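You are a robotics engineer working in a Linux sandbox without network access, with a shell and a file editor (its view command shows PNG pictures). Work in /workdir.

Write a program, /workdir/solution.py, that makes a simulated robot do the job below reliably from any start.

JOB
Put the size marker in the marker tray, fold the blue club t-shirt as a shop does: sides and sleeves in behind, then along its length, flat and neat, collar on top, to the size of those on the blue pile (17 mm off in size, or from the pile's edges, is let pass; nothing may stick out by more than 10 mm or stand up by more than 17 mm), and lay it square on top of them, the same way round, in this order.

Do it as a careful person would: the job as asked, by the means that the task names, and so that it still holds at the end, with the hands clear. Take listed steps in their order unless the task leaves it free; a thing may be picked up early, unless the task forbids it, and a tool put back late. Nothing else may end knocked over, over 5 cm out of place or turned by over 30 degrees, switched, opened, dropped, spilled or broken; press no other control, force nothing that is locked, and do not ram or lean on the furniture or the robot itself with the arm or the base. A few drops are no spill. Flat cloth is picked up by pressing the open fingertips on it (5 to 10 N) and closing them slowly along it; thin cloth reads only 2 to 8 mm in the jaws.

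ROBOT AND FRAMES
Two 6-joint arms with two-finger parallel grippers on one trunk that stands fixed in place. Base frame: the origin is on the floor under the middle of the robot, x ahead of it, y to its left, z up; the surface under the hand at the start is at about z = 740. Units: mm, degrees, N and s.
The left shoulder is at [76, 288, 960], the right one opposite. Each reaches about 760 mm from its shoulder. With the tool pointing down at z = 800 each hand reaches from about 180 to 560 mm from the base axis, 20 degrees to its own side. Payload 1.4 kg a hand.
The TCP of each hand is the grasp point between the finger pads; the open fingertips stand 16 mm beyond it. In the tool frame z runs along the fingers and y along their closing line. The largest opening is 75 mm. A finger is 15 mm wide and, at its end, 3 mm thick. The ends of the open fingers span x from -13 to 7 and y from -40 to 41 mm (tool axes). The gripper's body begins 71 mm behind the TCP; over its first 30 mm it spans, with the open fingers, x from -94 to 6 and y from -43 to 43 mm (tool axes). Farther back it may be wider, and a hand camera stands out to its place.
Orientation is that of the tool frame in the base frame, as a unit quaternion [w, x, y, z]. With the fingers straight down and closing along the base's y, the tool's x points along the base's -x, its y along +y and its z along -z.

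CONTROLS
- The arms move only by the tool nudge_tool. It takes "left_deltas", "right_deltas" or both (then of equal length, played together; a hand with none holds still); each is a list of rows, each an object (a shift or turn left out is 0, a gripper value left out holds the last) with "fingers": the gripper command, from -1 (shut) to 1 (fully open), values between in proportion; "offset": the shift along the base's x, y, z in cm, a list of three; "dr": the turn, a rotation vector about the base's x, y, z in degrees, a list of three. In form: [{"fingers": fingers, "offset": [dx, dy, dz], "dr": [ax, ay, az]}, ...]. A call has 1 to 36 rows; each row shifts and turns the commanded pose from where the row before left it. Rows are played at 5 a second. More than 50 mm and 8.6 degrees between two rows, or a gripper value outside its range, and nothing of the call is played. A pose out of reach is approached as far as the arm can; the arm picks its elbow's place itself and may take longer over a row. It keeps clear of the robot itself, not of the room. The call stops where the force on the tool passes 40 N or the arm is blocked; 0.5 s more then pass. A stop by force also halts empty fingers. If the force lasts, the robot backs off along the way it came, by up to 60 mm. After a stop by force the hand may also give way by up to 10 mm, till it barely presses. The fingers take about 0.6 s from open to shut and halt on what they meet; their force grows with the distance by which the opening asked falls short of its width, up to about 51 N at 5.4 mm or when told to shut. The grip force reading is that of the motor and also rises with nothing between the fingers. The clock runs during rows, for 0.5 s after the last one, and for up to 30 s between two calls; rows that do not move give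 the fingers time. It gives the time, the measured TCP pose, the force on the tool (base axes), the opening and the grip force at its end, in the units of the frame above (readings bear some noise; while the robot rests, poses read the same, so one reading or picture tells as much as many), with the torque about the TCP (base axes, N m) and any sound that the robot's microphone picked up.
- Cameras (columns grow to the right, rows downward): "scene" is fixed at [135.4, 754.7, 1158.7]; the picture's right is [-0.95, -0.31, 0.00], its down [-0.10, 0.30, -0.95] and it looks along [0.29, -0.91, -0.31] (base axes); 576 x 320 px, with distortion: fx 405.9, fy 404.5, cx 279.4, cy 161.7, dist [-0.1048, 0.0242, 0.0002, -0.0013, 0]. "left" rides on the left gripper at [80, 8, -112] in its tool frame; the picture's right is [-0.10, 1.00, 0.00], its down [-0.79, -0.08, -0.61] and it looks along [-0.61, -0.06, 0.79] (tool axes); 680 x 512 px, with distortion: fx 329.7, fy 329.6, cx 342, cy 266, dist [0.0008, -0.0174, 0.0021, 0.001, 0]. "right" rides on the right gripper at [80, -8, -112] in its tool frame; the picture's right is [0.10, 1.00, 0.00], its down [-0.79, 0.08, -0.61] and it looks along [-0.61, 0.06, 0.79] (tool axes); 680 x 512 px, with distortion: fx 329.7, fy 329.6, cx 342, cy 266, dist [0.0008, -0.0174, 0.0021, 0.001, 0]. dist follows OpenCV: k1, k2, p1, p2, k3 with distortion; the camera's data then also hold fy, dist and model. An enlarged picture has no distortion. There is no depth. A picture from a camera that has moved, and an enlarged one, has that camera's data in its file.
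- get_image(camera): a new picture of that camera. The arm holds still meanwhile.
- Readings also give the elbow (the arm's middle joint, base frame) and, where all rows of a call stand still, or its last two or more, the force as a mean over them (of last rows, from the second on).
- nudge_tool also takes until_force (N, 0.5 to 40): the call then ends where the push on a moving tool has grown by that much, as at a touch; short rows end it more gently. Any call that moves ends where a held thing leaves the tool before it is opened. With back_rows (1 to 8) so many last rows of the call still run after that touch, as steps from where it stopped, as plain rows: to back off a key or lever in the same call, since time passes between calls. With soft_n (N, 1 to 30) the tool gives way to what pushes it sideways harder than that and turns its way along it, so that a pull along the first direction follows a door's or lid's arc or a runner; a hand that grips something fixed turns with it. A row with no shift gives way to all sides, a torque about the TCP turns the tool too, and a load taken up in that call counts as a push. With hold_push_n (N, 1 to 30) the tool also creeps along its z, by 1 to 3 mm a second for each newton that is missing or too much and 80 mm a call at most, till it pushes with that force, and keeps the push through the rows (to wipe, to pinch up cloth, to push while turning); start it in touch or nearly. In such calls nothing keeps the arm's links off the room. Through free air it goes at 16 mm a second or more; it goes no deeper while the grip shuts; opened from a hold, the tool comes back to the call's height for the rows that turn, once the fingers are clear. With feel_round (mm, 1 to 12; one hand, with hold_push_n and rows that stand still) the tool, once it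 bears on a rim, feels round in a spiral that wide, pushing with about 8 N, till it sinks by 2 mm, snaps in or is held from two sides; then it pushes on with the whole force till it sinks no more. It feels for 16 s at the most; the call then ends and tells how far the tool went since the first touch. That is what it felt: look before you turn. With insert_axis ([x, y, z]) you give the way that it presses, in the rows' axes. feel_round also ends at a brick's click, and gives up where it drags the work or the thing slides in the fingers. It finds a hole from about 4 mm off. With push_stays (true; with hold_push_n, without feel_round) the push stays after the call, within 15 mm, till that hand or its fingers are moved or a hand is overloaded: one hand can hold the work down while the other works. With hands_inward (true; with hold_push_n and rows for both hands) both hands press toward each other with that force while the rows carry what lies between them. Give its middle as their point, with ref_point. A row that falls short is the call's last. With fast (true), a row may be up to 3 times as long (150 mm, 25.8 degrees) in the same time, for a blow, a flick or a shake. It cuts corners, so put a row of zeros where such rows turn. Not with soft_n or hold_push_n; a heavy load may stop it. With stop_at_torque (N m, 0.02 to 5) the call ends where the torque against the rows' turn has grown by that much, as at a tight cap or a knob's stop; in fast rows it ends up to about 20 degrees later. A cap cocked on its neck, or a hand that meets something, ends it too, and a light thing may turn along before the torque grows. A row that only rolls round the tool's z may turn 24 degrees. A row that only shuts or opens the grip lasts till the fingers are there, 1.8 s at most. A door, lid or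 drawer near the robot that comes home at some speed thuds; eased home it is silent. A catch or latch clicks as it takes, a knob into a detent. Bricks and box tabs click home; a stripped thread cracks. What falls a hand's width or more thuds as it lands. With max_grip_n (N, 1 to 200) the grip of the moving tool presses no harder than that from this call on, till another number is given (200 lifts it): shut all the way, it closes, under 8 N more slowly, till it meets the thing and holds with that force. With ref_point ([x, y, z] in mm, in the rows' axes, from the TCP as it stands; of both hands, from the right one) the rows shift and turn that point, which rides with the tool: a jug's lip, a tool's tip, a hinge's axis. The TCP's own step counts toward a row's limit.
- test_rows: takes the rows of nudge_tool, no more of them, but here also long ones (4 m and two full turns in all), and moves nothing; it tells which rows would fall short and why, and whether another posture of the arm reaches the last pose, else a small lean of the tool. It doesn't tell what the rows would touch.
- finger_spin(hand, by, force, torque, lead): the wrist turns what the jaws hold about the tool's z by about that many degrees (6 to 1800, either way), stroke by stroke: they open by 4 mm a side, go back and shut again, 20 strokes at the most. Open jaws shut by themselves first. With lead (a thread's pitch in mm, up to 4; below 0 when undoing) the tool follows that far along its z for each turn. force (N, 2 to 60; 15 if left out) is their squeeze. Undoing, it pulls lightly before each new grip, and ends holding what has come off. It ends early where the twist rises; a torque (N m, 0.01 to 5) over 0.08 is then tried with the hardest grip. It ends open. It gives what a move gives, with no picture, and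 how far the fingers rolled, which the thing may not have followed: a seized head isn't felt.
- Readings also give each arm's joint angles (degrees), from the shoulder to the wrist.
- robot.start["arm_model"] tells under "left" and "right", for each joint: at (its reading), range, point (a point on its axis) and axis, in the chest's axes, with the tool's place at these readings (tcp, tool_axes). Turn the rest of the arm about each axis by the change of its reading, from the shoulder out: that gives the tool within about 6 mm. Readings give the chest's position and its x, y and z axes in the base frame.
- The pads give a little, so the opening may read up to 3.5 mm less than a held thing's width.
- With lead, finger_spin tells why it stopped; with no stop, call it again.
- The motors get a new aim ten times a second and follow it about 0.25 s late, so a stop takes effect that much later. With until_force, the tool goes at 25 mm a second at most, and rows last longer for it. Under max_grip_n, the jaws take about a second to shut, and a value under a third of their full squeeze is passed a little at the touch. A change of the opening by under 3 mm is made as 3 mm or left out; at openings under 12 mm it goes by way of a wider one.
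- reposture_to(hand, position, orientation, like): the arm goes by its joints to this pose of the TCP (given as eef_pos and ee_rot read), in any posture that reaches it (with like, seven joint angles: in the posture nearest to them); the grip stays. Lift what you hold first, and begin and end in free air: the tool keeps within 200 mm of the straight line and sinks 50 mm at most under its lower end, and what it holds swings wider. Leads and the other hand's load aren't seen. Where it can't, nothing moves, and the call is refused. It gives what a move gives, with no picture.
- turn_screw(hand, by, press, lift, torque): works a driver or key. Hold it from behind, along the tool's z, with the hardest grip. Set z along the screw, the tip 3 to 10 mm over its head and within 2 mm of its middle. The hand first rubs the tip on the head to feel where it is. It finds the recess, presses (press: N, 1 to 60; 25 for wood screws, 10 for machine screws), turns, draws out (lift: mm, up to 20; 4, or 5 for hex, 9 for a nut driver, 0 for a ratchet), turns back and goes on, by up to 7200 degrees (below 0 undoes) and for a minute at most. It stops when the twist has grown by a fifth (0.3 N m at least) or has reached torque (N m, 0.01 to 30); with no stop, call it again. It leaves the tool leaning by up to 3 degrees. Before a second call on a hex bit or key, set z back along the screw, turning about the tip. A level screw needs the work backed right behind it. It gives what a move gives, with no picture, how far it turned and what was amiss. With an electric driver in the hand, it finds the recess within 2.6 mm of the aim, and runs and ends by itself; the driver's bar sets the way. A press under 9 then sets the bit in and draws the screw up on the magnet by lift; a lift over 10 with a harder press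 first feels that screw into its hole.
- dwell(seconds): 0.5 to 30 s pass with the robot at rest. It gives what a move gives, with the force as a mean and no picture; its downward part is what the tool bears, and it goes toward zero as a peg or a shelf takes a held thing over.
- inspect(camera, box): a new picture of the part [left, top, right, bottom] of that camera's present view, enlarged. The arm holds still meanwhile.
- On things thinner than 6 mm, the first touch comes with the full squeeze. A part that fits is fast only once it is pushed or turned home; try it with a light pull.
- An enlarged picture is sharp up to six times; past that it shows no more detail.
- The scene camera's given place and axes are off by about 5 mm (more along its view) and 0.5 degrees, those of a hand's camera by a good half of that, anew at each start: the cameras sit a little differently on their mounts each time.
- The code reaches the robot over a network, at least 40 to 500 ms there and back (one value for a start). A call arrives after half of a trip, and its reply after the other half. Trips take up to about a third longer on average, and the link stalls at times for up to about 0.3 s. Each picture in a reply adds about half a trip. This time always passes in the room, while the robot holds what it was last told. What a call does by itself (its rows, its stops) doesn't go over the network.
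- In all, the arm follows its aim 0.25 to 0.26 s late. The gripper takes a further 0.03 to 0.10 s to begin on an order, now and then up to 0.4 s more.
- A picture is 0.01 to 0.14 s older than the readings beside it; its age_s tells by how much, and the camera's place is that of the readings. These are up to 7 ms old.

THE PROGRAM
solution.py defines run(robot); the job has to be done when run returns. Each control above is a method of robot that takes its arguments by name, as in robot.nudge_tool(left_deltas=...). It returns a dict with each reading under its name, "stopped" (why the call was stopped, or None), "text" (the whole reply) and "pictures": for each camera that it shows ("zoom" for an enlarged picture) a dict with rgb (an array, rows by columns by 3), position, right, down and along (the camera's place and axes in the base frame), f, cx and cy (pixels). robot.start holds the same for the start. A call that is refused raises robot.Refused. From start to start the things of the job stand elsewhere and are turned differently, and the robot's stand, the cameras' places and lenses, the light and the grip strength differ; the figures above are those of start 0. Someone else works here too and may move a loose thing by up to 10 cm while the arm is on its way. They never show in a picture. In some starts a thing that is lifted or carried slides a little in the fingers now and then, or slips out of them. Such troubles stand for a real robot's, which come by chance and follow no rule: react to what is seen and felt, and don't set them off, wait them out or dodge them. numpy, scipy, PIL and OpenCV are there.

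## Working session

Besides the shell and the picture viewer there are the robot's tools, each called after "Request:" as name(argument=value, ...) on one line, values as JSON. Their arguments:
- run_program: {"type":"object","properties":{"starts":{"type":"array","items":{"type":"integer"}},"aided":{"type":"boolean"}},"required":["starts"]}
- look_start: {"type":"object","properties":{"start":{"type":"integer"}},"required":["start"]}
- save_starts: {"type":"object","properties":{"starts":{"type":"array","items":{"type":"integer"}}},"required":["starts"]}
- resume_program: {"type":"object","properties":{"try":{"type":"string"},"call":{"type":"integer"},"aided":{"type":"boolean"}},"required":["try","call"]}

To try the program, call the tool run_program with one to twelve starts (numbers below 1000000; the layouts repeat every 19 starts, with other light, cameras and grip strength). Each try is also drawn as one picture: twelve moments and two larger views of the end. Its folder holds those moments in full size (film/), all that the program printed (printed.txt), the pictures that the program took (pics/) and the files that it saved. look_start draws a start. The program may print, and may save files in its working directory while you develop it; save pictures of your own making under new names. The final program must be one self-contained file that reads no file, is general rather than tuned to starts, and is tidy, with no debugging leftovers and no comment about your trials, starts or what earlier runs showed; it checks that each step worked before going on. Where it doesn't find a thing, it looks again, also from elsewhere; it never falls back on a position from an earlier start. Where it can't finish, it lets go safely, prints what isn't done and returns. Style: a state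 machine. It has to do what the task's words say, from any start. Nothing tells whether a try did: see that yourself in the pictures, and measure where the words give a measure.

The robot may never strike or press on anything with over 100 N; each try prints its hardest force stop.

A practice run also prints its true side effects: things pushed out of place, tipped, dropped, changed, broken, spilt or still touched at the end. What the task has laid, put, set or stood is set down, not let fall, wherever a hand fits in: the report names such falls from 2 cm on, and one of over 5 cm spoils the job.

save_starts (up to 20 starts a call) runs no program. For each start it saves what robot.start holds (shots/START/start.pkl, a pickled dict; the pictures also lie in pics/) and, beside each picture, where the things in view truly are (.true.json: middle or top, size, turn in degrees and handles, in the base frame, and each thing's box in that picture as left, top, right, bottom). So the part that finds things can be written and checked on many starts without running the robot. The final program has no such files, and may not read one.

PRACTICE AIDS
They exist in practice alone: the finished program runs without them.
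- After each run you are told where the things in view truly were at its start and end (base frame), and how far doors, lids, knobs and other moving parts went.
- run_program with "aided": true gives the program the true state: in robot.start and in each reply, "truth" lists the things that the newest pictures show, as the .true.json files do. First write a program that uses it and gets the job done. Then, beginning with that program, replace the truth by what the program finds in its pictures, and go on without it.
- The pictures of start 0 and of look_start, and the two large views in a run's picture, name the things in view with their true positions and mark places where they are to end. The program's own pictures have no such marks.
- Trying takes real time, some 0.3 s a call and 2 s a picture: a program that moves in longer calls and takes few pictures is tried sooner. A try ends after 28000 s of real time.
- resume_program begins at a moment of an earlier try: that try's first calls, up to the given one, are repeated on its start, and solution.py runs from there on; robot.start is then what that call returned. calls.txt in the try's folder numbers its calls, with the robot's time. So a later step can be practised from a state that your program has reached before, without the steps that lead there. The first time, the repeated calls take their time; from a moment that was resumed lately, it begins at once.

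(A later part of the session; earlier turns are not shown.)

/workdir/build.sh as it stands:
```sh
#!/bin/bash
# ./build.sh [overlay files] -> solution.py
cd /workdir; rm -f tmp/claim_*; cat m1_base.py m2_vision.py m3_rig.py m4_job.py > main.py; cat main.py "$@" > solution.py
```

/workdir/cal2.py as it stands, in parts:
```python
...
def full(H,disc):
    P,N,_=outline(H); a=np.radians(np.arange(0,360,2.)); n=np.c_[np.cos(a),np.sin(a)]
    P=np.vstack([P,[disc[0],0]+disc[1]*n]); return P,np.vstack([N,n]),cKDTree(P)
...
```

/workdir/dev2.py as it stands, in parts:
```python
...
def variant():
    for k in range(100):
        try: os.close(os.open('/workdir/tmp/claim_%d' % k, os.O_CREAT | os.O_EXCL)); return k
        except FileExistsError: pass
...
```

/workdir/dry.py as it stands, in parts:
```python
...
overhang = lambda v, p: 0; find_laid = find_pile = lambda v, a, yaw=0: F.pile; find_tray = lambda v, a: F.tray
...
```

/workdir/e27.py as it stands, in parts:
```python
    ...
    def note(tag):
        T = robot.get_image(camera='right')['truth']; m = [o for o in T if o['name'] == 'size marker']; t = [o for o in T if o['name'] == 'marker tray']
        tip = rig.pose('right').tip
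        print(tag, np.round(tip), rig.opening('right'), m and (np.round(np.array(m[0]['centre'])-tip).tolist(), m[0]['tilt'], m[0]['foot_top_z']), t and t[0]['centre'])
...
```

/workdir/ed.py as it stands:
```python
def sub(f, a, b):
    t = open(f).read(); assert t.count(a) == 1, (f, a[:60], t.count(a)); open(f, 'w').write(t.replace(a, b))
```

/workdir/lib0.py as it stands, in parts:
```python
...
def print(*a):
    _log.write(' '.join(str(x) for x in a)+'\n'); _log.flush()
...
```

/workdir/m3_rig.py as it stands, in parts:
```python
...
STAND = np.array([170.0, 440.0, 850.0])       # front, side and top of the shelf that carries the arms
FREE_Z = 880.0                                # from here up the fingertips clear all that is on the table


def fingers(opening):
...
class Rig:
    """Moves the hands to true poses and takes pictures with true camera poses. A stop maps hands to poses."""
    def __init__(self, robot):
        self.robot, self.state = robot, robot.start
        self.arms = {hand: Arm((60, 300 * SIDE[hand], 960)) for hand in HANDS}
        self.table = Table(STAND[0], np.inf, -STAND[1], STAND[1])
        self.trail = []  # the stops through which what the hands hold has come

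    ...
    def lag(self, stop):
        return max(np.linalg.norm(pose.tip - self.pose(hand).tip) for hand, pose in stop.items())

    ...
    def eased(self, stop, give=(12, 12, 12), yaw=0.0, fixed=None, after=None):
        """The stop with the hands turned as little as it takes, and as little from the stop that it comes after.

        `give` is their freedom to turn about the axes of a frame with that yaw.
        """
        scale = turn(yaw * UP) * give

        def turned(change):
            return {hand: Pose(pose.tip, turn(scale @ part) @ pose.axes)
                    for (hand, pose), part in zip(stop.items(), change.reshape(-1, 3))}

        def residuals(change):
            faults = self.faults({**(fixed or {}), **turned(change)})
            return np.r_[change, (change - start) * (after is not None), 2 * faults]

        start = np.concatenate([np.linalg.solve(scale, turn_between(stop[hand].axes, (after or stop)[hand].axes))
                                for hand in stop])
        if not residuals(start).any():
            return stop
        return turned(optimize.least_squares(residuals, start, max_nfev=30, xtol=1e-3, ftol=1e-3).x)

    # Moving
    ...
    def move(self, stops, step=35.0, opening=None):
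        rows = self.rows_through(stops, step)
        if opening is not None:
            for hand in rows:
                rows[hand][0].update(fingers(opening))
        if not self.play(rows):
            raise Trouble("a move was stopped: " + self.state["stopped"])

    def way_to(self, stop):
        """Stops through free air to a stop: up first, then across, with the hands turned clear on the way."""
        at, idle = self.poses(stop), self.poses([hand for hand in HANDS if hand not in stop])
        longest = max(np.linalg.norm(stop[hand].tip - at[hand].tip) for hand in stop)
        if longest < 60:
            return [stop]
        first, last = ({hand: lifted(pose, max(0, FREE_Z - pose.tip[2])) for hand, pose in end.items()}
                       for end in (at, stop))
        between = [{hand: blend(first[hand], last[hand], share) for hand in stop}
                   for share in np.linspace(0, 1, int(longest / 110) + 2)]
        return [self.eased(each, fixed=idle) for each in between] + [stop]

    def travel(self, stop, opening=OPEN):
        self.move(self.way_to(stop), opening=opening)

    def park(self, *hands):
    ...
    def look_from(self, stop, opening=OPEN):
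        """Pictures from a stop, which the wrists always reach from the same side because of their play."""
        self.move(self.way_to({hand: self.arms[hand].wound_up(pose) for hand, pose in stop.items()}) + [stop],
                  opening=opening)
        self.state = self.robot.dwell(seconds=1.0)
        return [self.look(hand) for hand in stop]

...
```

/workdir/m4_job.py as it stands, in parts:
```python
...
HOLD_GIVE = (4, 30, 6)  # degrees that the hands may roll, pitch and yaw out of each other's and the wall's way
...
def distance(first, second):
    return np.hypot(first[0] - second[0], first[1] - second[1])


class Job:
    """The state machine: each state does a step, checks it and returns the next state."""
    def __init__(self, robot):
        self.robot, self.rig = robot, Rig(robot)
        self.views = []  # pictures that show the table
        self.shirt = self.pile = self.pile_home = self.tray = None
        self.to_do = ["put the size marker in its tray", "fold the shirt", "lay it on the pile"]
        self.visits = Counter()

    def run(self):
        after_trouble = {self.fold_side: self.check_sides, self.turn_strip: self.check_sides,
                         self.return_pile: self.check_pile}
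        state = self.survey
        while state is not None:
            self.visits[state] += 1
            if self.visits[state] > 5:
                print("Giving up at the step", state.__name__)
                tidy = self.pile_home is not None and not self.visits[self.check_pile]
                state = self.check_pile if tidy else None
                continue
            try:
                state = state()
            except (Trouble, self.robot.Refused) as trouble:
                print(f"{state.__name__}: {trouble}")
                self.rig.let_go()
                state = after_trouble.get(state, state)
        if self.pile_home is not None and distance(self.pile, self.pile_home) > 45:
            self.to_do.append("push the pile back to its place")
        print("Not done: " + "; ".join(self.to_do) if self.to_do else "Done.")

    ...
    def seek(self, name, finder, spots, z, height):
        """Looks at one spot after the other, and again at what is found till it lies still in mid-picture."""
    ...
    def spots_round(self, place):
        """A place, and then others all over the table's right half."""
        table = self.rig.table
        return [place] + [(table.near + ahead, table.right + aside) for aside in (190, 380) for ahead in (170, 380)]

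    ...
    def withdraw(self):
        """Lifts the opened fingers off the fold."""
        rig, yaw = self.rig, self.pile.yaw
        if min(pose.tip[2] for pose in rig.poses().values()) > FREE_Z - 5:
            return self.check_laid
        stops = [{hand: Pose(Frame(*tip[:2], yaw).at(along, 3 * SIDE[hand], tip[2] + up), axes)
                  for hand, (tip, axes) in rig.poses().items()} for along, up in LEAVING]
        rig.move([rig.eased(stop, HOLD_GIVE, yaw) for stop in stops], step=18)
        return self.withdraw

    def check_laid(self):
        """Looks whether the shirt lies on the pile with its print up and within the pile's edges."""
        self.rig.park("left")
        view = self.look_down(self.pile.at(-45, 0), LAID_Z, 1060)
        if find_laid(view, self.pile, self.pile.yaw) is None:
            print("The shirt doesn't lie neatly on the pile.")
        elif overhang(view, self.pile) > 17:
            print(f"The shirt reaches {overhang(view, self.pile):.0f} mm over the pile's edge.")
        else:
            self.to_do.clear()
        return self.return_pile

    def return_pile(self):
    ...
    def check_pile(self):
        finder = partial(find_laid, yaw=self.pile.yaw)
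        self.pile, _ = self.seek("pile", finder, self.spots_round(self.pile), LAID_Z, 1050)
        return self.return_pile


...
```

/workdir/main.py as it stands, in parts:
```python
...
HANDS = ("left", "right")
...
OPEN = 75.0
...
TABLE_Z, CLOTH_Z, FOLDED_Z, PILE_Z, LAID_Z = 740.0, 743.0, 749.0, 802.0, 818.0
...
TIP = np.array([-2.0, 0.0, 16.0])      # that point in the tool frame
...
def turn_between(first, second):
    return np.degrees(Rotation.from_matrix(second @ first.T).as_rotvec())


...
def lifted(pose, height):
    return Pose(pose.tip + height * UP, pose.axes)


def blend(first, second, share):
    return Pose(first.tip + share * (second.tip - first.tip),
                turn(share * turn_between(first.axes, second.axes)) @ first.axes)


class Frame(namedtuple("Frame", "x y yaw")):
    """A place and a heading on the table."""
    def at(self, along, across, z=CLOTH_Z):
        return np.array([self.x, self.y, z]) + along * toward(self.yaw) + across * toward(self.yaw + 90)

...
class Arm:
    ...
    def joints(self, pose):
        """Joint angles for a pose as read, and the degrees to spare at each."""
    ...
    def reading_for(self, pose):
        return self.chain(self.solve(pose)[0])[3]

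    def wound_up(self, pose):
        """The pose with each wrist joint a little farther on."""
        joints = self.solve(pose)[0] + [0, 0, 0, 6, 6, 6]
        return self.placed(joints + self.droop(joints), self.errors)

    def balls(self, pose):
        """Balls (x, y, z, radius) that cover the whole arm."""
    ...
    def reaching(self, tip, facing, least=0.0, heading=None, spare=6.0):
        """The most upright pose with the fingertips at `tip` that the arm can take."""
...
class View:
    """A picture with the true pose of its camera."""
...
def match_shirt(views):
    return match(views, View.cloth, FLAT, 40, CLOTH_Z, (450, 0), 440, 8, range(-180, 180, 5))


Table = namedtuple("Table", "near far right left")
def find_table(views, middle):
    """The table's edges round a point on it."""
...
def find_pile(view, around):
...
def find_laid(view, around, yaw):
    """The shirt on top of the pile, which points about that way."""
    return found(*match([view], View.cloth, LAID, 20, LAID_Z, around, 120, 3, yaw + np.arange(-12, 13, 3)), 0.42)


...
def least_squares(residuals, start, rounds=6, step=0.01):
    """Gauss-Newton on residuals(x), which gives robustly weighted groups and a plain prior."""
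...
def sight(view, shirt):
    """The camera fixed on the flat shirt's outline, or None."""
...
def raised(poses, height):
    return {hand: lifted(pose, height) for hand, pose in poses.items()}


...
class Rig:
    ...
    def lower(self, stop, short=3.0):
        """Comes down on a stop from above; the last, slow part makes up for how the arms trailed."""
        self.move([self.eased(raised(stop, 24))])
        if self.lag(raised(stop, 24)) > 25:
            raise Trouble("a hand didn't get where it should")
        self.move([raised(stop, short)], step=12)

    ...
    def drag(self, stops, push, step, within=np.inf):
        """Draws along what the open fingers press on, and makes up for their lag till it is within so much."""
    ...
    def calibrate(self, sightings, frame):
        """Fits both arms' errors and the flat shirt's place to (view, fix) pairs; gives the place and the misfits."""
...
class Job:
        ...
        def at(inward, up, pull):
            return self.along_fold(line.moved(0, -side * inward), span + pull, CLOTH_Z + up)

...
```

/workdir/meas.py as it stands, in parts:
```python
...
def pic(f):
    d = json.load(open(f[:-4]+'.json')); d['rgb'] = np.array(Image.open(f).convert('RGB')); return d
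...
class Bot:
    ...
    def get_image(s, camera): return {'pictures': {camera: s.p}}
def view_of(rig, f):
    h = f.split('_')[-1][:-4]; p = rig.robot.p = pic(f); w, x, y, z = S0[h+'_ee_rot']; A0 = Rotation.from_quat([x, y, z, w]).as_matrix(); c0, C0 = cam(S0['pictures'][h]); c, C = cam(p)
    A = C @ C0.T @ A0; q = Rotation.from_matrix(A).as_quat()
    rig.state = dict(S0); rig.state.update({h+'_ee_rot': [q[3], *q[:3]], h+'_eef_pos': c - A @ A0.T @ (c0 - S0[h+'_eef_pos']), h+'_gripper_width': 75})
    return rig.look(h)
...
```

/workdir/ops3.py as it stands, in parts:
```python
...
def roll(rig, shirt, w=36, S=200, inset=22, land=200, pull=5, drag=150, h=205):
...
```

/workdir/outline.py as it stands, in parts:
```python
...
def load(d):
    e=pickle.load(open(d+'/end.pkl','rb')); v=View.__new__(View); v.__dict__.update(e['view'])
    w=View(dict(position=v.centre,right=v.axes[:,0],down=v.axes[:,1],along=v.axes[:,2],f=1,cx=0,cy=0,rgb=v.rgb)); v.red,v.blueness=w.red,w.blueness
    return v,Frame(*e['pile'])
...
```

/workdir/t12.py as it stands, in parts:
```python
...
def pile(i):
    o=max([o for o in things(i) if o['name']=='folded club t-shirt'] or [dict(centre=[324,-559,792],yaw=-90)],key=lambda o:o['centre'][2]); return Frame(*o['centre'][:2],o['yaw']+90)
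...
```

View /workdir/tmp/a.png

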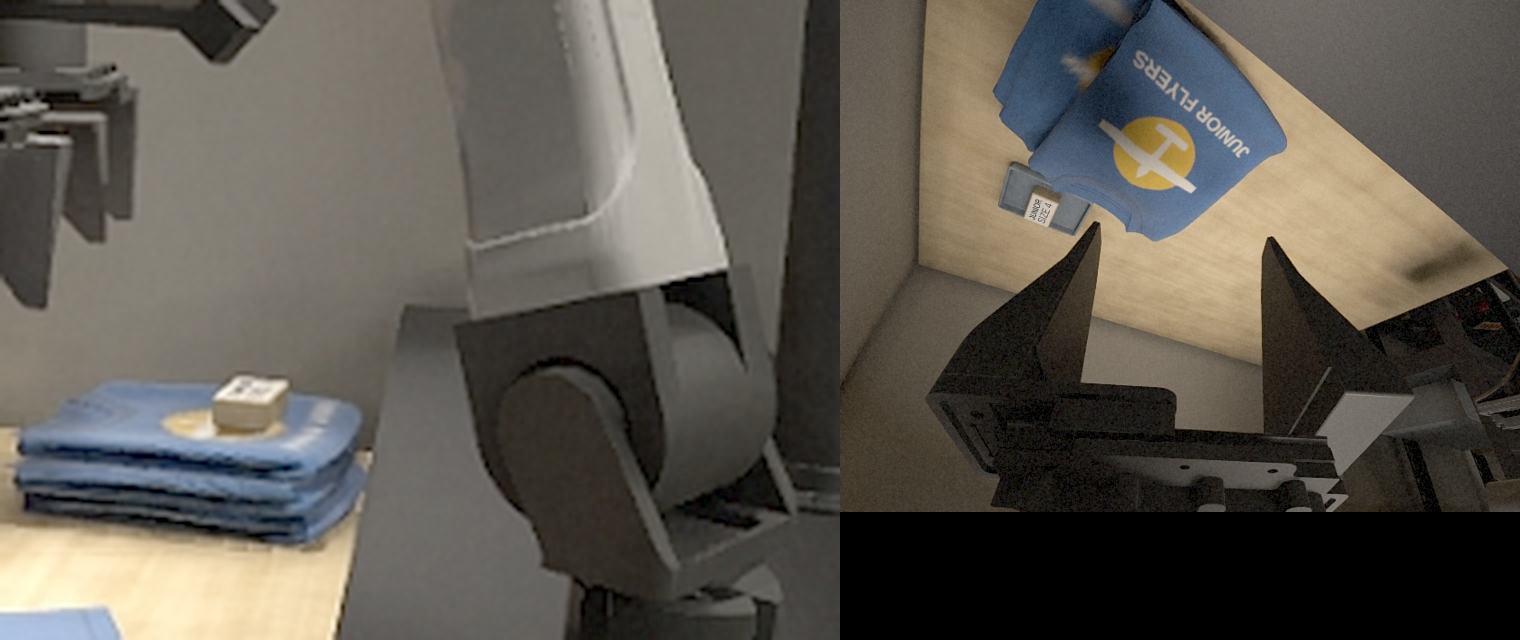

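```bash
cd /workdir && cp m3_rig.py keep/m3_043.py && cp m4_job.py keep/m4_043.py && python3 - <<'E'
from ed import sub
sub('m3_rig.py','''FREE_Z = 880.0                                # from here up the fingertips clear all that is on the table
''','''FREE_Z = 880.0                                # from here up the fingertips clear all that is on the table
POSTURE = [0, 0, 0, 105, 75, 90, 0]           # joint angles of an arm that points down with its elbow up
''')
sub('m3_rig.py','''        self.table = Table(STAND[0], np.inf, -STAND[1], STAND[1])
''','''        _, y, _, radius = self.arms["right"].balls(self.pose("right")).T
        self.table = Table(STAND[0], np.inf, min(-STAND[1], (y - radius).min() - 11), STAND[1])  # till it is seen
''')
sub('m3_rig.py','''        between = [{hand: blend(first[hand], last[hand], share) for hand in stop}
                   for share in np.linspace(0, 1, int(longest / 110) + 2)]
        return [self.eased(each, fixed=idle) for each in between] + [stop]

    def travel(self, stop, opening=OPEN):
        self.move(self.way_to(stop), opening=opening)
''','''        stops = []
        for share in np.linspace(0, 1, int(longest / 110) + 2):
            plain = {hand: blend(first[hand], last[hand], share) for hand in stop}
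            eased = self.eased(plain, fixed=idle)
            most = max(np.linalg.norm(turn_between(plain[hand].axes, eased[hand].axes)) for hand in stop)
            stops.append({hand: blend(plain[hand], eased[hand], 45 / max(most, 45)) for hand in stop})
        return stops + [stop]

    def travel(self, stop, opening=OPEN, via=None):
        """Goes to a stop through free air; an arm that gets stuck on the way is taken there by its joints."""
        self.move(self.way_to(via) + [stop] if via else self.way_to(stop), opening=opening)
        for hand, pose in stop.items():
            if self.lag({hand: pose}) > 60:
                tip, axes = self.arms[hand].reading_for(lifted(pose, max(0, FREE_Z + 50 - pose.tip[2])))
                orientation = np.roll(Rotation.from_matrix(axes).as_quat(), 1)
                self.state = self.robot.reposture_to(hand=hand, position=list(tip - axes @ TIP),
                                                     orientation=list(orientation), like=POSTURE)
                self.move([{hand: pose}], opening=opening)
''')
sub('m3_rig.py','''        self.move(self.way_to({hand: self.arms[hand].wound_up(pose) for hand, pose in stop.items()}) + [stop],
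                  opening=opening)
''','''        self.travel(stop, opening, via={hand: self.arms[hand].wound_up(pose) for hand, pose in stop.items()})
''')
sub('m4_job.py','''        self.visits = Counter()
''','''        self.overhang = 0.0  # how far cloth reaches over the edges of the finished pile
        self.visits = Counter()
''')
sub('m4_job.py','''        if self.pile_home is not None and distance(self.pile, self.pile_home) > 45:
''','''        if self.overhang > 17:
            self.to_do.append(f"square the pile, which is {self.overhang:.0f} mm off")
        if self.pile_home is not None and distance(self.pile, self.pile_home) > 45:
''')
sub('m4_job.py','''        if find_laid(view, self.pile, self.pile.yaw) is None:
            print("The shirt doesn't lie neatly on the pile.")
        elif overhang(view, self.pile) > 17:
            print(f"The shirt reaches {overhang(view, self.pile):.0f} mm over the pile's edge.")
        else:
            self.to_do.clear()
        return self.return_pile
''','''        if find_laid(view, self.pile, self.pile.yaw) is None:
            print("The shirt doesn't lie neatly on the pile.")
        else:
            self.to_do, self.overhang = [], overhang(view, self.pile)
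        return self.return_pile
''')
sub('m4_job.py','''        finder = partial(find_laid, yaw=self.pile.yaw)
        self.pile, _ = self.seek("pile", finder, self.spots_round(self.pile), LAID_Z, 1050)
''','''        """Looks where the pile has got to; the push also squares shirts that had slid on one another."""
        finder = partial(find_laid, yaw=self.pile.yaw)
        self.pile, view = self.seek("pile", finder, self.spots_round(self.pile), LAID_Z, 1050)
        self.overhang = min(self.overhang, overhang(view, self.pile))
''')
E
./build.sh; cat > dry_patch.py <<'E'
_way = Rig.way_to
def way_to(s, stop):
    r = _way(s, stop)
    return r
_eased = Rig.eased
def eased(s, stop, *a, **k):
    r = _eased(s, stop, *a, **k)
    m = max(np.linalg.norm(turn_between(stop[h].axes, r[h].axes)) for h in stop)
    if m > 35: print('   big ease', F.tag, sys._getframe(1).f_code.co_name, round(m), {h: np.round(p.tip) for h, p in stop.items()})
    return r
Rig.eased = eased
E
time python3 dry.py 2>&1 | cut -c1-250
```

```text
   big ease make_room crowding 74 {'left': array([ 466., -210., 1025.]), 'right': array([ 470., -336., 1025.])}
   big ease make_room crowding 40 {'left': array([ 400., -213.,  970.]), 'right': array([ 404., -338.,  970.])}
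   big ease make_room crowding 68 {'left': array([ 466., -200., 1025.]), 'right': array([ 470., -326., 1025.])}
   big ease make_room crowding 58 {'left': array([ 466., -190., 1025.]), 'right': array([ 470., -316., 1025.])}
   big ease make_room crowding 52 {'left': array([ 466., -180., 1025.]), 'right': array([ 470., -306., 1025.])}
Done.
== 0 calls 91 rows 951 cpu 11 room 2 
   big ease make_room crowding 58 {'left': array([ 240., -232.,  822.]), 'right': array([ 270., -354.,  822.])}
   big ease make_room crowding 45 {'left': array([ 240., -222.,  822.]), 'right': array([ 270., -344.,  822.])}
Done.
== 1 calls 92 rows 959 cpu 11 room 2 
   big ease make_room crowding 66 {'left': array([ 447., -202., 1025.]), 'right': array([ 443., -328., 1025.])}
   big ease make_room crowding 57 {'left': array([ 381., -200.,  970.]), 'right': array([ 377., -325.,  970.])}
   big ease make_room crowding 61 {'left': array([ 447., -192., 1025.]), 'right': array([ 443., -318., 1025.])}
   big ease make_room crowding 55 {'left': array([ 381., -190.,  970.]), 'right': array([ 377., -315.,  970.])}
   big ease make_room crowding 55 {'left': array([ 447., -182., 1025.]), 'right': array([ 443., -308., 1025.])}
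   big ease make_room crowding 51 {'left': array([ 381., -180.,  970.]), 'right': array([ 377., -305.,  970.])}
   big ease make_room crowding 44 {'left': array([ 447., -172., 1025.]), 'right': array([ 443., -298., 1025.])}
   big ease make_room crowding 41 {'left': array([ 381., -170.,  970.]), 'right': array([ 377., -295.,  970.])}
Done.
== 2 calls 91 rows 940 cpu 9 room 2 
Done.
== 3 calls 80 rows 869 cpu 6 room 1 
Done.
== 4 calls 79 rows 877 cpu 6 room 1 
   big ease make_room crowding 80 {'left': array([ 443., -227., 1025.]), 'right': array([ 449., -353., 1025.])}
   big ease make_room crowding 46 {'left': array([ 377., -230.,  970.]), 'right': array([ 383., -356.,  970.])}
   big ease make_room crowding 42 {'left': array([ 443., -217., 1025.]), 'right': array([ 449., -343., 1025.])}
   big ease make_room crowding 42 {'left': array([ 377., -220.,  970.]), 'right': array([ 383., -346.,  970.])}
   big ease make_room crowding 38 {'left': array([ 443., -207., 1025.]), 'right': array([ 449., -333., 1025.])}
   big ease make_room crowding 38 {'left': array([ 377., -210.,  970.]), 'right': array([ 383., -336.,  970.])}
   big ease make_room crowding 64 {'left': array([ 443., -197., 1025.]), 'right': array([ 449., -323., 1025.])}
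Done.
== 5 calls 91 rows 957 cpu 9 room 2 
   big ease make_room crowding 76 {'left': array([ 456., -243., 1025.]), 'right': array([ 441., -368., 1025.])}
   big ease make_room crowding 81 {'left': array([ 391., -235.,  970.]), 'right': array([ 375., -360.,  970.])}
   big ease make_room crowding 72 {'left': array([ 456., -233., 1025.]), 'right': array([ 441., -358., 1025.])}
   big ease make_room crowding 81 {'left': array([ 391., -225.,  970.]), 'right': array([ 375., -350.,  970.])}
   big ease make_room crowding 71 {'left': array([ 456., -223., 1025.]), 'right': array([ 441., -348., 1025.])}
   big ease make_room crowding 80 {'left': array([ 391., -215.,  970.]), 'right': array([ 375., -340.,  970.])}
   big ease make_room crowding 67 {'left': array([ 456., -213., 1025.]), 'right': array([ 441., -338., 1025.])}
   big ease make_room crowding 80 {'left': array([ 391., -205.,  970.]), 'right': array([ 375., -330.,  970.])}
   big ease make_room crowding 64 {'left': array([ 456., -203., 1025.]), 'right': array([ 441., -328., 1025.])}
   big ease make_room crowding 53 {'left': array([ 391., -195.,  970.]), 'right': array([ 375., -320.,  970.])}
   big ease make_room crowding 58 {'left': array([ 456., -193., 1025.]), 'right': array([ 441., -318., 1025.])}
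   big ease make_room crowding 51 {'left': array([ 391., -185.,  970.]), 'right': array([ 375., -310.,  970.])}
   big ease make_room crowding 54 {'left': array([ 456., -183., 1025.]), 'right': array([ 441., -308., 1025.])}
   big ease make_room crowding 49 {'left': array([ 391., -175.,  970.]), 'right': array([ 375., -300.,  970.])}
   big ease make_room crowding 46 {'left': array([ 456., -173., 1025.]), 'right': array([ 441., -298., 1025.])}
   big ease make_room crowding 35 {'left': array([ 391., -165.,  970.]), 'right': array([ 375., -290.,  970.])}
Done.
== 6 calls 91 rows 949 cpu 9 room 2 
Done.
== 7 calls 79 rows 869 cpu 4 room 1 
   big ease make_room crowding 91 {'left': array([ 462., -496., 1025.]), 'right': array([ 462., -622., 1025.])}
   big ease make_room crowding 86 {'left': array([ 396., -496.,  970.]), 'right': array([ 396., -622.,  970.])}
   big ease make_room crowding 68 {'left': array([ 229., -496.,  822.]), 'right': array([ 229., -622.,  822.])}
   big ease make_room crowding 89 {'left': array([ 462., -486., 1025.]), 'right': array([ 462., -612., 1025.])}
   big ease make_room crowding 86 {'left': array([ 396., -486.,  970.]), 'right': array([ 396., -612.,  970.])}
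   big ease make_room crowding 68 {'left': array([ 229., -486.,  822.]), 'right': array([ 229., -612.,  822.])}
   big ease make_room crowding 91 {'left': array([ 462., -476., 1025.]), 'right': array([ 462., -602., 1025.])}
   big ease make_room crowding 86 {'left': array([ 396., -476.,  970.]), 'right': array([ 396., -602.,  970.])}
   big ease make_room crowding 67 {'left': array([ 229., -476.,  822.]), 'right': array([ 229., -602.,  822.])}
   big ease make_room crowding 91 {'left': array([ 462., -466., 1025.]), 'right': array([ 462., -592., 1025.])}
   big ease make_room crowding 86 {'left': array([ 396., -466.,  970.]), 'right': array([ 396., -592.,  970.])}
   big ease make_room crowding 67 {'left': array([ 229., -466.,  822.]), 'right': array([ 229., -592.,  822.])}
   big ease make_room crowding 91 {'left': array([ 462., -456., 1025.]), 'right': array([ 462., -582., 1025.])}
   big ease make_room crowding 85 {'left': array([ 396., -456.,  970.]), 'right': array([ 396., -582.,  970.])}
   big ease make_room crowding 67 {'left': array([ 229., -456.,  822.]), 'right': array([ 229., -582.,  822.])}
   big ease make_room crowding 89 {'left': array([ 462., -446., 1025.]), 'right': array([ 462., -572., 1025.])}
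   big ease make_room crowding 84 {'left': array([ 396., -446.,  970.]), 'right': array([ 396., -572.,  970.])}
   big ease make_room crowding 66 {'left': array([ 229., -446.,  822.]), 'right': array([ 229., -572.,  822.])}
   big ease make_room crowding 90 {'left': array([ 462., -436., 1025.]), 'right': array([ 462., -562., 1025.])}
   big ease make_room crowding 83 {'left': array([ 396., -436.,  970.]), 'right': array([ 396., -562.,  970.])}
   big ease make_room crowding 67 {'left': array([ 229., -436.,  822.]), 'right': array([ 229., -562.,  822.])}
   big ease make_room crowding 90 {'left': array([ 462., -426., 1025.]), 'right': array([ 462., -552., 1025.])}
   big ease make_room crowding 83 {'left': array([ 396., -426.,  970.]), 'right': array([ 396., -552.,  970.])}
   big ease make_room crowding 67 {'left': array([ 229., -426.,  822.]), 'right': array([ 229., -552.,  822.])}
   big ease make_room crowding 88 {'left': array([ 462., -416., 1025.]), 'right': array([ 462., -542., 1025.])}
   big ease make_room crowding 85 {'left': array([ 396., -416.,  970.]), 'right': array([ 396., -542.,  970.])}
   big ease make_room crowding 67 {'left': array([ 229., -416.,  822.]), 'right': array([ 229., -542.,  822.])}
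   big ease make_room crowding 90 {'left': array([ 462., -406., 1025.]), 'right': array([ 462., -532., 1025.])}
   big ease make_room crowding 70 {'left': array([ 396., -406.,  970.]), 'right': array([ 396., -532.,  970.])}
   big ease make_room crowding 67 {'left': array([ 229., -406.,  822.]), 'right': array([ 229., -532.,  822.])}
   big ease make_room crowding 88 {'left': array([ 462., -396., 1025.]), 'right': array([ 462., -522., 1025.])}
   big ease make_room crowding 51 {'left': array([ 396., -396.,  970.]), 'right': array([ 396., -522.,  970.])}
   big ease make_room crowding 65 {'left': array([ 229., -396.,  822.]), 'right': array([ 229., -522.,  822.])}
   big ease make_room crowding 93 {'left': array([ 462., -386., 1025.]), 'right': array([ 462., -512., 1025.])}
   big ease make_room crowding 39 {'left': array([ 396., -386.,  970.]), 'right': array([ 396., -512.,  970.])}
   big ease make_room crowding 63 {'left': array([ 229., -386.,  822.]), 'right': array([ 229., -512.,  822.])}
   big ease make_room crowding 91 {'left': array([ 462., -376., 1025.]), 'right': array([ 462., -502., 1025.])}
   big ease make_room crowding 61 {'left': array([ 229., -376.,  822.]), 'right': array([ 229., -502.,  822.])}
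   big ease make_room crowding 76 {'left': array([ 462., -366., 1025.]), 'right': array([ 462., -492., 1025.])}
   big ease make_room crowding 58 {'left': array([ 229., -366.,  822.]), 'right': array([ 229., -492.,  822.])}
   big ease make_room crowding 62 {'left': array([ 462., -356., 1025.]), 'right': array([ 462., -482., 1025.])}
   big ease make_room crowding 55 {'left': array([ 229., -356.,  822.]), 'right': array([ 229., -482.,  822.])}
   big ease make_room crowding 50 {'left': array([ 462., -346., 1025.]), 'right': array([ 462., -472., 1025.])}
   big ease make_room crowding 52 {'left': array([ 229., -346.,  822.]), 'right': array([ 229., -472.,  822.])}
   big ease make_room crowding 44 {'left': array([ 462., -336., 1025.]), 'right': array([ 462., -462., 1025.])}
   big ease make_room crowding 48 {'left': array([ 229., -336.,  822.]), 'right': array([ 229., -462.,  822.])}
   big ease make_room crowding 36 {'left': array([ 462., -326., 1025.]), 'right': array([ 462., -452., 1025.])}
   big ease make_room crowding 45 {'left': array([ 229., -326.,  822.]), 'right': array([ 229., -452.,  822.])}
   big ease make_room crowding 41 {'left': array([ 229., -316.,  822.]), 'right': array([ 229., -442.,  822.])}
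   big ease make_room crowding 37 {'left': array([ 229., -306.,  822.]), 'right': array([ 229., -432.,  822.])}
Done.
== 8 calls 91 rows 1000 cpu 14 room 2  return_pile[ 19.  -1. 235.  74. 127.  77.]
Done.
== 9 calls 80 rows 877 cpu 6 room 1 
   big ease make_room crowding 61 {'left': array([ 492., -249., 1025.]), 'right': array([ 479., -374., 1025.])}
   big ease make_room crowding 58 {'left': array([ 426., -242.,  970.]), 'right': array([ 413., -367.,  970.])}
   big ease make_room crowding 58 {'left': array([ 492., -239., 1025.]), 'right': array([ 479., -364., 1025.])}
   big ease make_room crowding 52 {'left': array([ 426., -232.,  970.]), 'right': array([ 413., -357.,  970.])}
   big ease make_room crowding 43 {'left': array([ 492., -229., 1025.]), 'right': array([ 479., -354., 1025.])}
   big ease make_room crowding 45 {'left': array([ 426., -222.,  970.]), 'right': array([ 413., -347.,  970.])}
Done.
== 10 calls 90 rows 957 cpu 7 room 2 
Done.
== 11 calls 91 rows 954 cpu 9 room 2 
   big ease make_room crowding 62 {'left': array([ 496., -266., 1025.]), 'right': array([ 463., -388., 1025.])}
   big ease make_room crowding 55 {'left': array([ 432., -249.,  970.]), 'right': array([ 399., -370.,  970.])}
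   big ease make_room crowding 59 {'left': array([ 496., -256., 1025.]), 'right': array([ 463., -378., 1025.])}
   big ease make_room crowding 50 {'left': array([ 432., -239.,  970.]), 'right': array([ 399., -360.,  970.])}
   big ease make_room crowding 54 {'left': array([ 496., -246., 1025.]), 'right': array([ 463., -368., 1025.])}
   big ease make_room crowding 41 {'left': array([ 432., -229.,  970.]), 'right': array([ 399., -350.,  970.])}
   big ease make_room crowding 48 {'left': array([ 496., -236., 1025.]), 'right': array([ 463., -358., 1025.])}
   big ease make_room crowding 37 {'left': array([ 496., -226., 1025.]), 'right': array([ 463., -348., 1025.])}
Done.
== 12 calls 90 rows 958 cpu 7 room 2 
   big ease withdraw withdraw 59 {'left': array([ 186., -181.,  852.]), 'right': array([ 186., -318.,  852.])}
Done.
== 13 calls 80 rows 878 cpu 6 room 1  check_laid[ 15.  -3.  53.  68.  62. 105.]
   big ease make_room crowding 87 {'left': array([ 537., -345., 1025.]), 'right': array([ 524., -470., 1025.])}
   big ease make_room crowding 76 {'left': array([ 471., -338.,  970.]), 'right': array([ 458., -463.,  970.])}
   big ease make_room crowding 84 {'left': array([ 537., -335., 1025.]), 'right': array([ 524., -460., 1025.])}
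   big ease make_room crowding 72 {'left': array([ 471., -328.,  970.]), 'right': array([ 458., -453.,  970.])}
   big ease make_room crowding 85 {'left': array([ 537., -325., 1025.]), 'right': array([ 524., -450., 1025.])}
   big ease make_room crowding 69 {'left': array([ 471., -318.,  970.]), 'right': array([ 458., -443.,  970.])}
   big ease make_room crowding 82 {'left': array([ 537., -315., 1025.]), 'right': array([ 524., -440., 1025.])}
   big ease make_room crowding 64 {'left': array([ 471., -308.,  970.]), 'right': array([ 458., -433.,  970.])}
   big ease make_room crowding 72 {'left': array([ 537., -305., 1025.]), 'right': array([ 524., -430., 1025.])}
   big ease make_room crowding 60 {'left': array([ 471., -298.,  970.]), 'right': array([ 458., -423.,  970.])}
   big ease make_room crowding 64 {'left': array([ 537., -295., 1025.]), 'right': array([ 524., -420., 1025.])}
   big ease make_room crowding 57 {'left': array([ 471., -288.,  970.]), 'right': array([ 458., -413.,  970.])}
   big ease make_room crowding 57 {'left': array([ 537., -285., 1025.]), 'right': array([ 524., -410., 1025.])}
   big ease make_room crowding 51 {'left': array([ 471., -278.,  970.]), 'right': array([ 458., -403.,  970.])}
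   big ease make_room crowding 52 {'left': array([ 537., -275., 1025.]), 'right': array([ 524., -400., 1025.])}
   big ease make_room crowding 41 {'left': array([ 471., -268.,  970.]), 'right': array([ 458., -393.,  970.])}
   big ease make_room crowding 47 {'left': array([ 537., -265., 1025.]), 'right': array([ 524., -390., 1025.])}
   big ease make_room crowding 42 {'left': array([ 537., -255., 1025.]), 'right': array([ 524., -380., 1025.])}
   big ease make_room crowding 38 {'left': array([ 537., -245., 1025.]), 'right': array([ 524., -370., 1025.])}
Done.
== 14 calls 90 rows 987 cpu 9 room 2 
   big ease make_room crowding 64 {'left': array([ 463., -247., 1025.]), 'right': array([ 467., -373., 1025.])}
   big ease make_room crowding 43 {'left': array([ 463., -227., 1025.]), 'right': array([ 467., -353., 1025.])}
Done.
== 15 calls 90 rows 959 cpu 9 room 2 
   big ease make_room crowding 43 {'left': array([ 457., -171., 1025.]), 'right': array([ 457., -297., 1025.])}
Done.
== 16 calls 91 rows 943 cpu 8 room 2 
Done.
== 17 calls 78 rows 866 cpu 6 room 1 
Done.
== 18 calls 78 rows 868 cpu 6 room 1 
real	2m31.674s
user	2m30.832s
sys	0m0.780s
```

```bash
cd /workdir && python3 - <<'E'
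from ed import sub
sub('m3_rig.py','''        stops = []
        for share in np.linspace(0, 1, int(longest / 110) + 2):
            plain = {hand: blend(first[hand], last[hand], share) for hand in stop}
            eased = self.eased(plain, fixed=idle)
            most = max(np.linalg.norm(turn_between(plain[hand].axes, eased[hand].axes)) for hand in stop)
            stops.append({hand: blend(plain[hand], eased[hand], 45 / max(most, 45)) for hand in stop})
        return stops + [stop]
''','''        between = [{hand: blend(first[hand], last[hand], share) for hand in stop}
                   for share in np.linspace(0, 1, int(longest / 110) + 2)]
        return [self.eased(each, fixed=idle) for each in between] + [stop]
''')
sub('m3_rig.py','''        return turned(optimize.least_squares(residuals, start, max_nfev=30, xtol=1e-3, ftol=1e-3).x)
''','''        change = optimize.least_squares(residuals, start, max_nfev=30, xtol=1e-3, ftol=1e-3).x
        degrees = np.linalg.norm(change.reshape(-1, 3) * give, axis=1).max()
        return turned(change * MOST_EASING / max(degrees, MOST_EASING))
''')
sub('m3_rig.py','''POSTURE = [0, 0, 0, 105, 75, 90, 0] ''','''MOST_EASING = 40.0                            # degrees by which a hand is turned out of the way at the most
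POSTURE = [0, 0, 0, 105, 75, 90, 0] ''')
sub('m4_job.py','''        rig.move([rig.eased(stop, HOLD_GIVE, yaw) for stop in stops], step=18)''','''        rig.move([rig.eased(stop, (4, 10, 6), yaw) for stop in stops], step=18)''')
E
./build.sh; cat > dry_patch.py <<'E'
_eased = Rig.eased
def eased(s, stop, *a, **k):
    r = _eased(s, stop, *a, **k)
    m = max(np.linalg.norm(turn_between(stop[h].axes, r[h].axes)) for h in stop); c = sys._getframe(1).f_code.co_name
    if c != 'crowding': F.worst['ease'] = np.full(6, 999); J.note = getattr(J, 'note', {}); J.note[F.tag] = max(J.note.get(F.tag, 0), round(m))
    return r
Rig.eased = eased
_run = Job.run
def jrun(s):
    _run(s); s.note = {k: v for k, v in s.note.items() if v > 20 or k == 'withdraw'}, np.round(np.subtract(s.far, s.pile_home)[:2]) if hasattr(s, 'far') else ''
Job.run = jrun
_lay = Job.lay_on_pile
def lay_on_pile(s): s.far = s.pile; return _lay(s)
Job.lay_on_pile = lay_on_pile
E
python3 dry.py 2>&1 | grep -v Done | cut -c1-220
```

```text
== 0 calls 91 rows 951 cpu 9 room 2 ({'withdraw': 8}, array([ 0., 60.]))
== 1 calls 92 rows 959 cpu 10 room 2 ({'lay_on_pile': 27, 'withdraw': 4}, array([ 0., 40.]))
== 2 calls 91 rows 938 cpu 9 room 2 ({'withdraw': 11}, array([ 8., 50.]))
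== 3 calls 80 rows 869 cpu 5 room 1 ({'withdraw': 7}, array([0., 0.]))
== 4 calls 79 rows 877 cpu 6 room 1 ({'lay_on_pile': 24, 'withdraw': 0}, array([0., 0.]))
== 5 calls 91 rows 953 cpu 9 room 2 ({'lay_on_pile': 26, 'withdraw': 11}, array([ 8., 80.]))
== 6 calls 91 rows 946 cpu 9 room 2 ({'withdraw': 12}, array([11., 90.]))
== 7 calls 79 rows 869 cpu 4 room 1 ({'withdraw': 6}, array([0., 0.]))
== 8 calls 91 rows 1000 cpu 15 room 2 ({'lay_on_pile': 28, 'withdraw': 2}, array([  0., 210.])) return_pile[ 19.  -1. 235.  74. 127.  77.]
== 9 calls 80 rows 877 cpu 6 room 1 ({'lay_on_pile': 21, 'withdraw': 7}, array([0., 0.]))
== 10 calls 90 rows 957 cpu 7 room 2 ({'withdraw': 8}, array([ 0., 40.]))
== 11 calls 91 rows 954 cpu 10 room 2 ({'lay_on_pile': 22, 'withdraw': 2}, array([ 0., 30.]))
== 12 calls 90 rows 958 cpu 7 room 2 ({'withdraw': 5}, array([ 0., 50.]))
== 13 calls 80 rows 868 cpu 6 room 1 ({'lay_on_pile': 31, 'withdraw': 26}, array([0., 0.])) check_laid[ 15.  -3.  53.  68.  62. 105.]
== 14 calls 90 rows 987 cpu 10 room 2 ({'lay_on_pile': 23, 'withdraw': 0}, array([  0., 130.]))
== 15 calls 90 rows 959 cpu 9 room 2 ({'withdraw': 7}, array([ 0., 50.]))
== 16 calls 91 rows 943 cpu 8 room 2 ({'withdraw': 7}, array([ 0., 20.]))
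== 17 calls 78 rows 866 cpu 6 room 1 ({'lay_on_pile': 22, 'withdraw': 2}, array([0., 0.]))
== 18 calls 78 rows 868 cpu 6 room 1 ({'lay_on_pile': 23, 'withdraw': 2}, array([0., 0.]))
```

```bash
cd /workdir && cat runs/045_start217/calls.txt; cat > e29.py <<'E'

def run(robot):
    for name in ('nudge_tool', 'reposture_to'):
        def logged(f=getattr(robot, name), name=name, **kw):
            r = f(**kw)
            for l in r['text'].split('\n'):
                if 'reach' in l or 'stopped' in l: print(name, l[:150])
            if name == 'reposture_to': print('reposture', r['right_eef_pos'], r['right_joint angles'])
            return r
        setattr(robot, name, logged)
    J = Job(robot)
    J.move_marker = lambda: None
    print(J.rig.table); J.run(); print(J.shirt, J.pile, J.tray, J.rig.table)
E
./build.sh e29.py
```

```text
1 0.2 s get_image
2 0.7 s get_image
3 1.2 s get_image
4 5.1 s nudge_tool
5 6.3 s nudge_tool
```

Request:
resume_program(try="043_start217", call=3)

```text
start 217: the program ran to its end; ended at 103 s after 51 calls; force stops 0; side effects: none; picture: runs/046_start217/film.png
truly, at the start (base frame, mm): size marker middle [279.0, -558.0, 812.0], turned -90.0 degrees; tray top [555.0, -525.0, 744.0], turned -90.0 degrees; blue club t-shirt middle [437.0, -112.0, 742.0], its own corners (two of the hem, then the upper outer ends) [[184.0, 19.0, 742.0], [232.0, -310.0, 742.0], [587.0, -345.0, 743.0], [514.0, 154.0, 743.0]], the middle of its top edge [638.0, -83.0, 742.0], 100% lying open; folded club t-shirt middle [324.0, -560.0, 792.0], turned -90.0 degrees; folded club t-shirt middle [332.0, -554.0, 771.0], turned -89.0 degrees; folded club t-shirt middle [324.0, -562.0, 750.0], turned -92.0 degrees
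truly, at the end (base frame, mm): size marker middle [279.0, -558.0, 812.0], turned -90.0 degrees; tray top [555.0, -525.0, 744.0], turned -90.0 degrees; blue club t-shirt middle [437.0, -112.0, 742.0], its own corners (two of the hem, then the upper outer ends) [[184.0, 19.0, 742.0], [232.0, -310.0, 742.0], [587.0, -345.0, 743.0], [514.0, 154.0, 743.0]], the middle of its top edge [638.0, -83.0, 742.0], 100% lying open; marker tray middle [555.0, -525.0, 748.0], turned -90.0 degrees; folded club t-shirt middle [324.0, -560.0, 792.0], turned -90.0 degrees; folded club t-shirt middle [332.0, -554.0, 771.0], turned -89.0 degrees; folded club t-shirt middle [324.0, -562.0, 750.0], turned -92.0 degrees
Table(near=np.float64(170.0), far=inf, right=np.float64(-601.1376439298856), left=np.float64(440.0))
Not done: put the size marker in its tray; fold the shirt; lay it on the pile
Shirt(frame=Frame(x=np.float64(426.4778242776813), y=np.float64(-117.70401524864418), yaw=np.float64(7.91592890671456)), folds=[]) Frame(x=np.float64(314.26636605651134), y=np.float64(-555.7091936034094), yaw=np.float64(1.6171111097138655)) Frame(x=np.float64(549.1787470524931), y=np.float64(-528.5007570306349), yaw=np.float64(0.0)) Table(near=np.float64(164.4778242776813), far=np.float64(870.4778242776813), right=np.float64(-701.7040152486442), left=np.float64(246.29598475135583))
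```

Request:
resume_program(try="043_start217", call=7)

```text
start 217: the program ran to its end; ended at 111 s after 53 calls; force stops 0; side effects: none; picture: runs/047_start217/film.png
truly, at the start (base frame, mm): size marker middle [279.0, -558.0, 812.0], turned -90.0 degrees; tray top [555.0, -525.0, 744.0], turned -90.0 degrees; blue club t-shirt middle [437.0, -112.0, 742.0], its own corners (two of the hem, then the upper outer ends) [[184.0, 19.0, 742.0], [232.0, -310.0, 742.0], [587.0, -345.0, 743.0], [514.0, 154.0, 743.0]], the middle of its top edge [638.0, -83.0, 742.0], 100% lying open; folded club t-shirt middle [324.0, -560.0, 792.0], turned -90.0 degrees; folded club t-shirt middle [332.0, -554.0, 771.0], turned -89.0 degrees; folded club t-shirt middle [324.0, -562.0, 750.0], turned -92.0 degrees
truly, at the end (base frame, mm): size marker middle [279.0, -558.0, 812.0], turned -90.0 degrees; tray top [555.0, -525.0, 744.0], turned -90.0 degrees; blue club t-shirt middle [437.0, -112.0, 742.0], its own corners (two of the hem, then the upper outer ends) [[184.0, 19.0, 742.0], [232.0, -310.0, 742.0], [587.0, -345.0, 743.0], [514.0, 154.0, 743.0]], the middle of its top edge [638.0, -83.0, 742.0], 100% lying open; marker tray middle [555.0, -525.0, 748.0], turned -90.0 degrees; folded club t-shirt middle [324.0, -560.0, 792.0], turned -90.0 degrees; folded club t-shirt middle [332.0, -554.0, 771.0], turned -89.0 degrees; folded club t-shirt middle [324.0, -562.0, 750.0], turned -92.0 degrees
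Table(near=np.float64(170.0), far=inf, right=np.float64(-508.71063827274816), left=np.float64(440.0))
nudge_tool right hand out of reach, approached as far as the arm can: row 2 (row 2: the arm would meet the robot's body; short by 14.0 mm and 6.0 degrees)
reposture [192.8, -311.3, 943.2] [0.1, -22.6, 0.0, 130.8, 70.2, 93.6, -1.8]
Not done: put the size marker in its tray; fold the shirt; lay it on the pile
Shirt(frame=Frame(x=np.float64(426.94358874005195), y=np.float64(-117.73967975900851), yaw=np.float64(7.920363567721623)), folds=[]) Frame(x=np.float64(314.6980976050942), y=np.float64(-556.4084576423544), yaw=np.float64(1.7576119790101377)) Frame(x=np.float64(549.5945930719095), y=np.float64(-528.6607705265412), yaw=np.float64(0.0)) Table(near=np.float64(164.94358874005195), far=np.float64(870.943588740052), right=np.float64(-701.7396797590085), left=np.float64(246.2603202409915))
```

```bash
cd /workdir && cat > t37.py <<'E'
src=open('meas.py').read().split("if __name__")[0]; exec(src)
d='runs/043_start215'
fs = sorted(f for f in glob.glob(d+'/pics/*.png') if f.endswith(('left.png', 'right.png')) and '/000_' not in f); rig = Rig(Bot())
V = [view_of(rig, f) for f in fs[:14]]; frame, _ = match_shirt(V[:2]+[View(pic(d+'/pics/000_scene.png'))]); S = []
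for v, f in zip(V, fs):
    v = view_of(rig, f)
    if fix := sight(v, frame): S.append((v, fix)); frame, _ = rig.calibrate(S, frame)
frame, _ = rig.calibrate(S[2:], frame)
V=[view_of(rig,f) for f in fs[2:15]]; T=find_table(V,frame); P=find_pile(view_of(rig,d+'/pics/154_right.png'),(300,-270)); print(T,P)
pickle.dump(dict(err={h:rig.arms[h].errors for h in HANDS},table=tuple(T),pile=tuple(P)),open('tmp/s215.pkl','wb'))
E
python3 t37.py; cat > e30.py <<'E'

import pickle
def run(robot):
    S = pickle.load(open('/workdir/tmp/s215.pkl', 'rb')); J = Job(robot); rig = J.rig
    for h in HANDS: rig.arms[h].errors = S['err'][h]
    pile, rig.table = Frame(*S['pile']), Table(*S['table'])
    def note(tag):
        T = robot.get_image(camera='scene')['truth']; P = sorted([o for o in T if o['name'] == 'folded club t-shirt'], key=lambda o: -o['centre'][2])
        print(tag, np.round(rig.pose('right').tip), rig.state['right_ft_force'], [(*map(int, o['centre']), int(o['yaw']+90), o.get('tilt')) for o in P])
    nudge = robot.nudge_tool
    def logged(**kw):
        r = rig.state = nudge(**kw)
        if 'hold_push_n' in kw: note(len(kw['right_deltas']))
        return r
    robot.nudge_tool = logged
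    def on_pile(shift, off=(0, 0), facing=0):
        return {"right": rig.arms["right"].reaching(pile.at(*off, PILE_Z + 3) + shift, facing, heading=0)}
    shift = np.array([11, 90, 0]); note('start')
    exec(open('/workdir/tmp/variant.py').read(), {**globals(), **locals()})
E
cat > tmp/variant.py <<'E'
rig.travel(raised(on_pile(0), 70), 60); rig.lower(on_pile(0), 1); rig.drag([on_pile(shift)], 17, 8, within=7)
E
./build.sh e30.py
```

```text
Table(near=np.float64(131.4287201776133), far=np.float64(829.4287201776133), right=np.float64(-456.09320290672576), left=np.float64(499.90679709327424)) Frame(x=np.float64(301.3953688174877), y=np.float64(-291.11224301448937), yaw=np.float64(-6.8803657898493364))
```

Request:
resume_program(try="043_start215", call=124, aided=true)

```text
start 215: the program ran to its end; ended at 257 s after 13 calls; force stops 0; side effects: cs pile was pushed out of place; picture: runs/048_start215/film.png
truly, at the start (base frame, mm): size marker middle [256.0, -283.0, 812.0], turned -97.0 degrees; tray top [505.0, -275.0, 744.0], turned -90.0 degrees; blue club t-shirt middle [464.0, 171.0, 742.0], its own corners (two of the hem, then the upper outer ends) [[187.0, 241.0, 742.0], [309.0, -69.0, 742.0], [663.0, -22.0, 743.0], [478.0, 448.0, 743.0]], the middle of its top edge [653.0, 245.0, 742.0], 100% lying open; folded club t-shirt middle [301.0, -289.0, 792.0], turned -97.0 degrees; folded club t-shirt middle [307.0, -290.0, 771.0], turned -96.0 degrees; folded club t-shirt middle [301.0, -297.0, 750.0], turned -98.0 degrees; marker tray middle [505.0, -275.0, 748.0], turned -90.0 degrees
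truly, at the end (base frame, mm): size marker middle [512.0, -278.0, 754.0], turned -180.0 degrees; tray top [505.0, -275.0, 744.0], turned -90.0 degrees; blue club t-shirt middle [479.0, 34.0, 747.0], its own corners (two of the hem, then the upper outer ends) [[243.0, 59.0, 742.0], [253.0, 2.0, 741.0], [595.0, 89.0, 745.0], [581.0, -39.0, 741.0]], the middle of its top edge [677.0, 39.0, 742.0], 49% lying open; folded club t-shirt middle [303.0, -197.0, 791.0], turned -97.0 degrees; folded club t-shirt middle [309.0, -199.0, 771.0], turned -96.0 degrees; folded club t-shirt middle [303.0, -207.0, 750.0], turned -98.0 degrees; marker tray middle [505.0, -275.0, 748.0], turned -90.0 degrees
start [ 279. -290.  981.] [1.3, 0.2, 0.3] [(301, -289, 792, -7, 0), (307, -290, 771, -6, 0), (301, -297, 750, -8, 0)]
20 [ 303. -229.  799.] [0.0, -10.3, 17.2] [(295, -233, 789, -7, 0), (301, -234, 771, -6, 0), (295, -242, 750, -8, 0)]
12 [ 303. -200.  796.] [1.4, -8.6, 18.7] [(295, -203, 789, -9, 0), (301, -207, 771, -8, 0), (294, -214, 750, -11, 0)]
10 [ 304. -200.  796.] [-5.1, -8.7, 15.8] [(295, -203, 789, -9, 0), (301, -207, 771, -8, 0), (294, -214, 750, -11, 0)]
10 [ 305. -200.  796.] [-5.8, -6.1, 16.4] [(295, -203, 789, -9, 0), (301, -207, 771, -8, 0), (294, -214, 750, -11, 0)]
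```

```bash
cd /workdir && cat > tmp/variant.py <<'E'
robot.nudge_tool = nudge
def state():
    T = robot.get_image(camera='scene')['truth']; P = sorted([o for o in T if o['name'] == 'folded club t-shirt'], key=lambda o: -o['centre'][2])
    return np.array([[*o['centre'][:2], o['yaw']+90] for o in P])
k = 0
for push, step, dx in [(17, 8, 0), (17, 8, 11), (17, 8, -5), (17, 8, 5), (10, 8, 0), (10, 8, 5), (24, 8, 0), (24, 8, 5), (17, 4, 0), (17, 4, 5), (17, 14, 0), (17, 14, 5)]:
    for goal in (-200, -288):
        a = state(); p0 = np.array([a[0, 0], a[0, 1], PILE_Z+3]); p1 = np.array([303+dx, goal, PILE_Z+3])
        at = lambda p: {"right": rig.arms["right"].reaching(p, 0, heading=0)}
        rig.travel(raised(at(p0), 70), 60); rig.lower(at(p0), 1); rig.drag([at(p1)], push, step, within=7)
        b = state(); print(push, step, dx, 'moved y', (b-a)[:, 1].astype(int), 'x', (b-a)[:, 0].astype(int), 'yaw', (b-a)[:, 2].astype(int))
        if abs(b[0, 1]-b[2, 1]) > 50: raise SystemExit
E
echo
```

```text
(no output)
```

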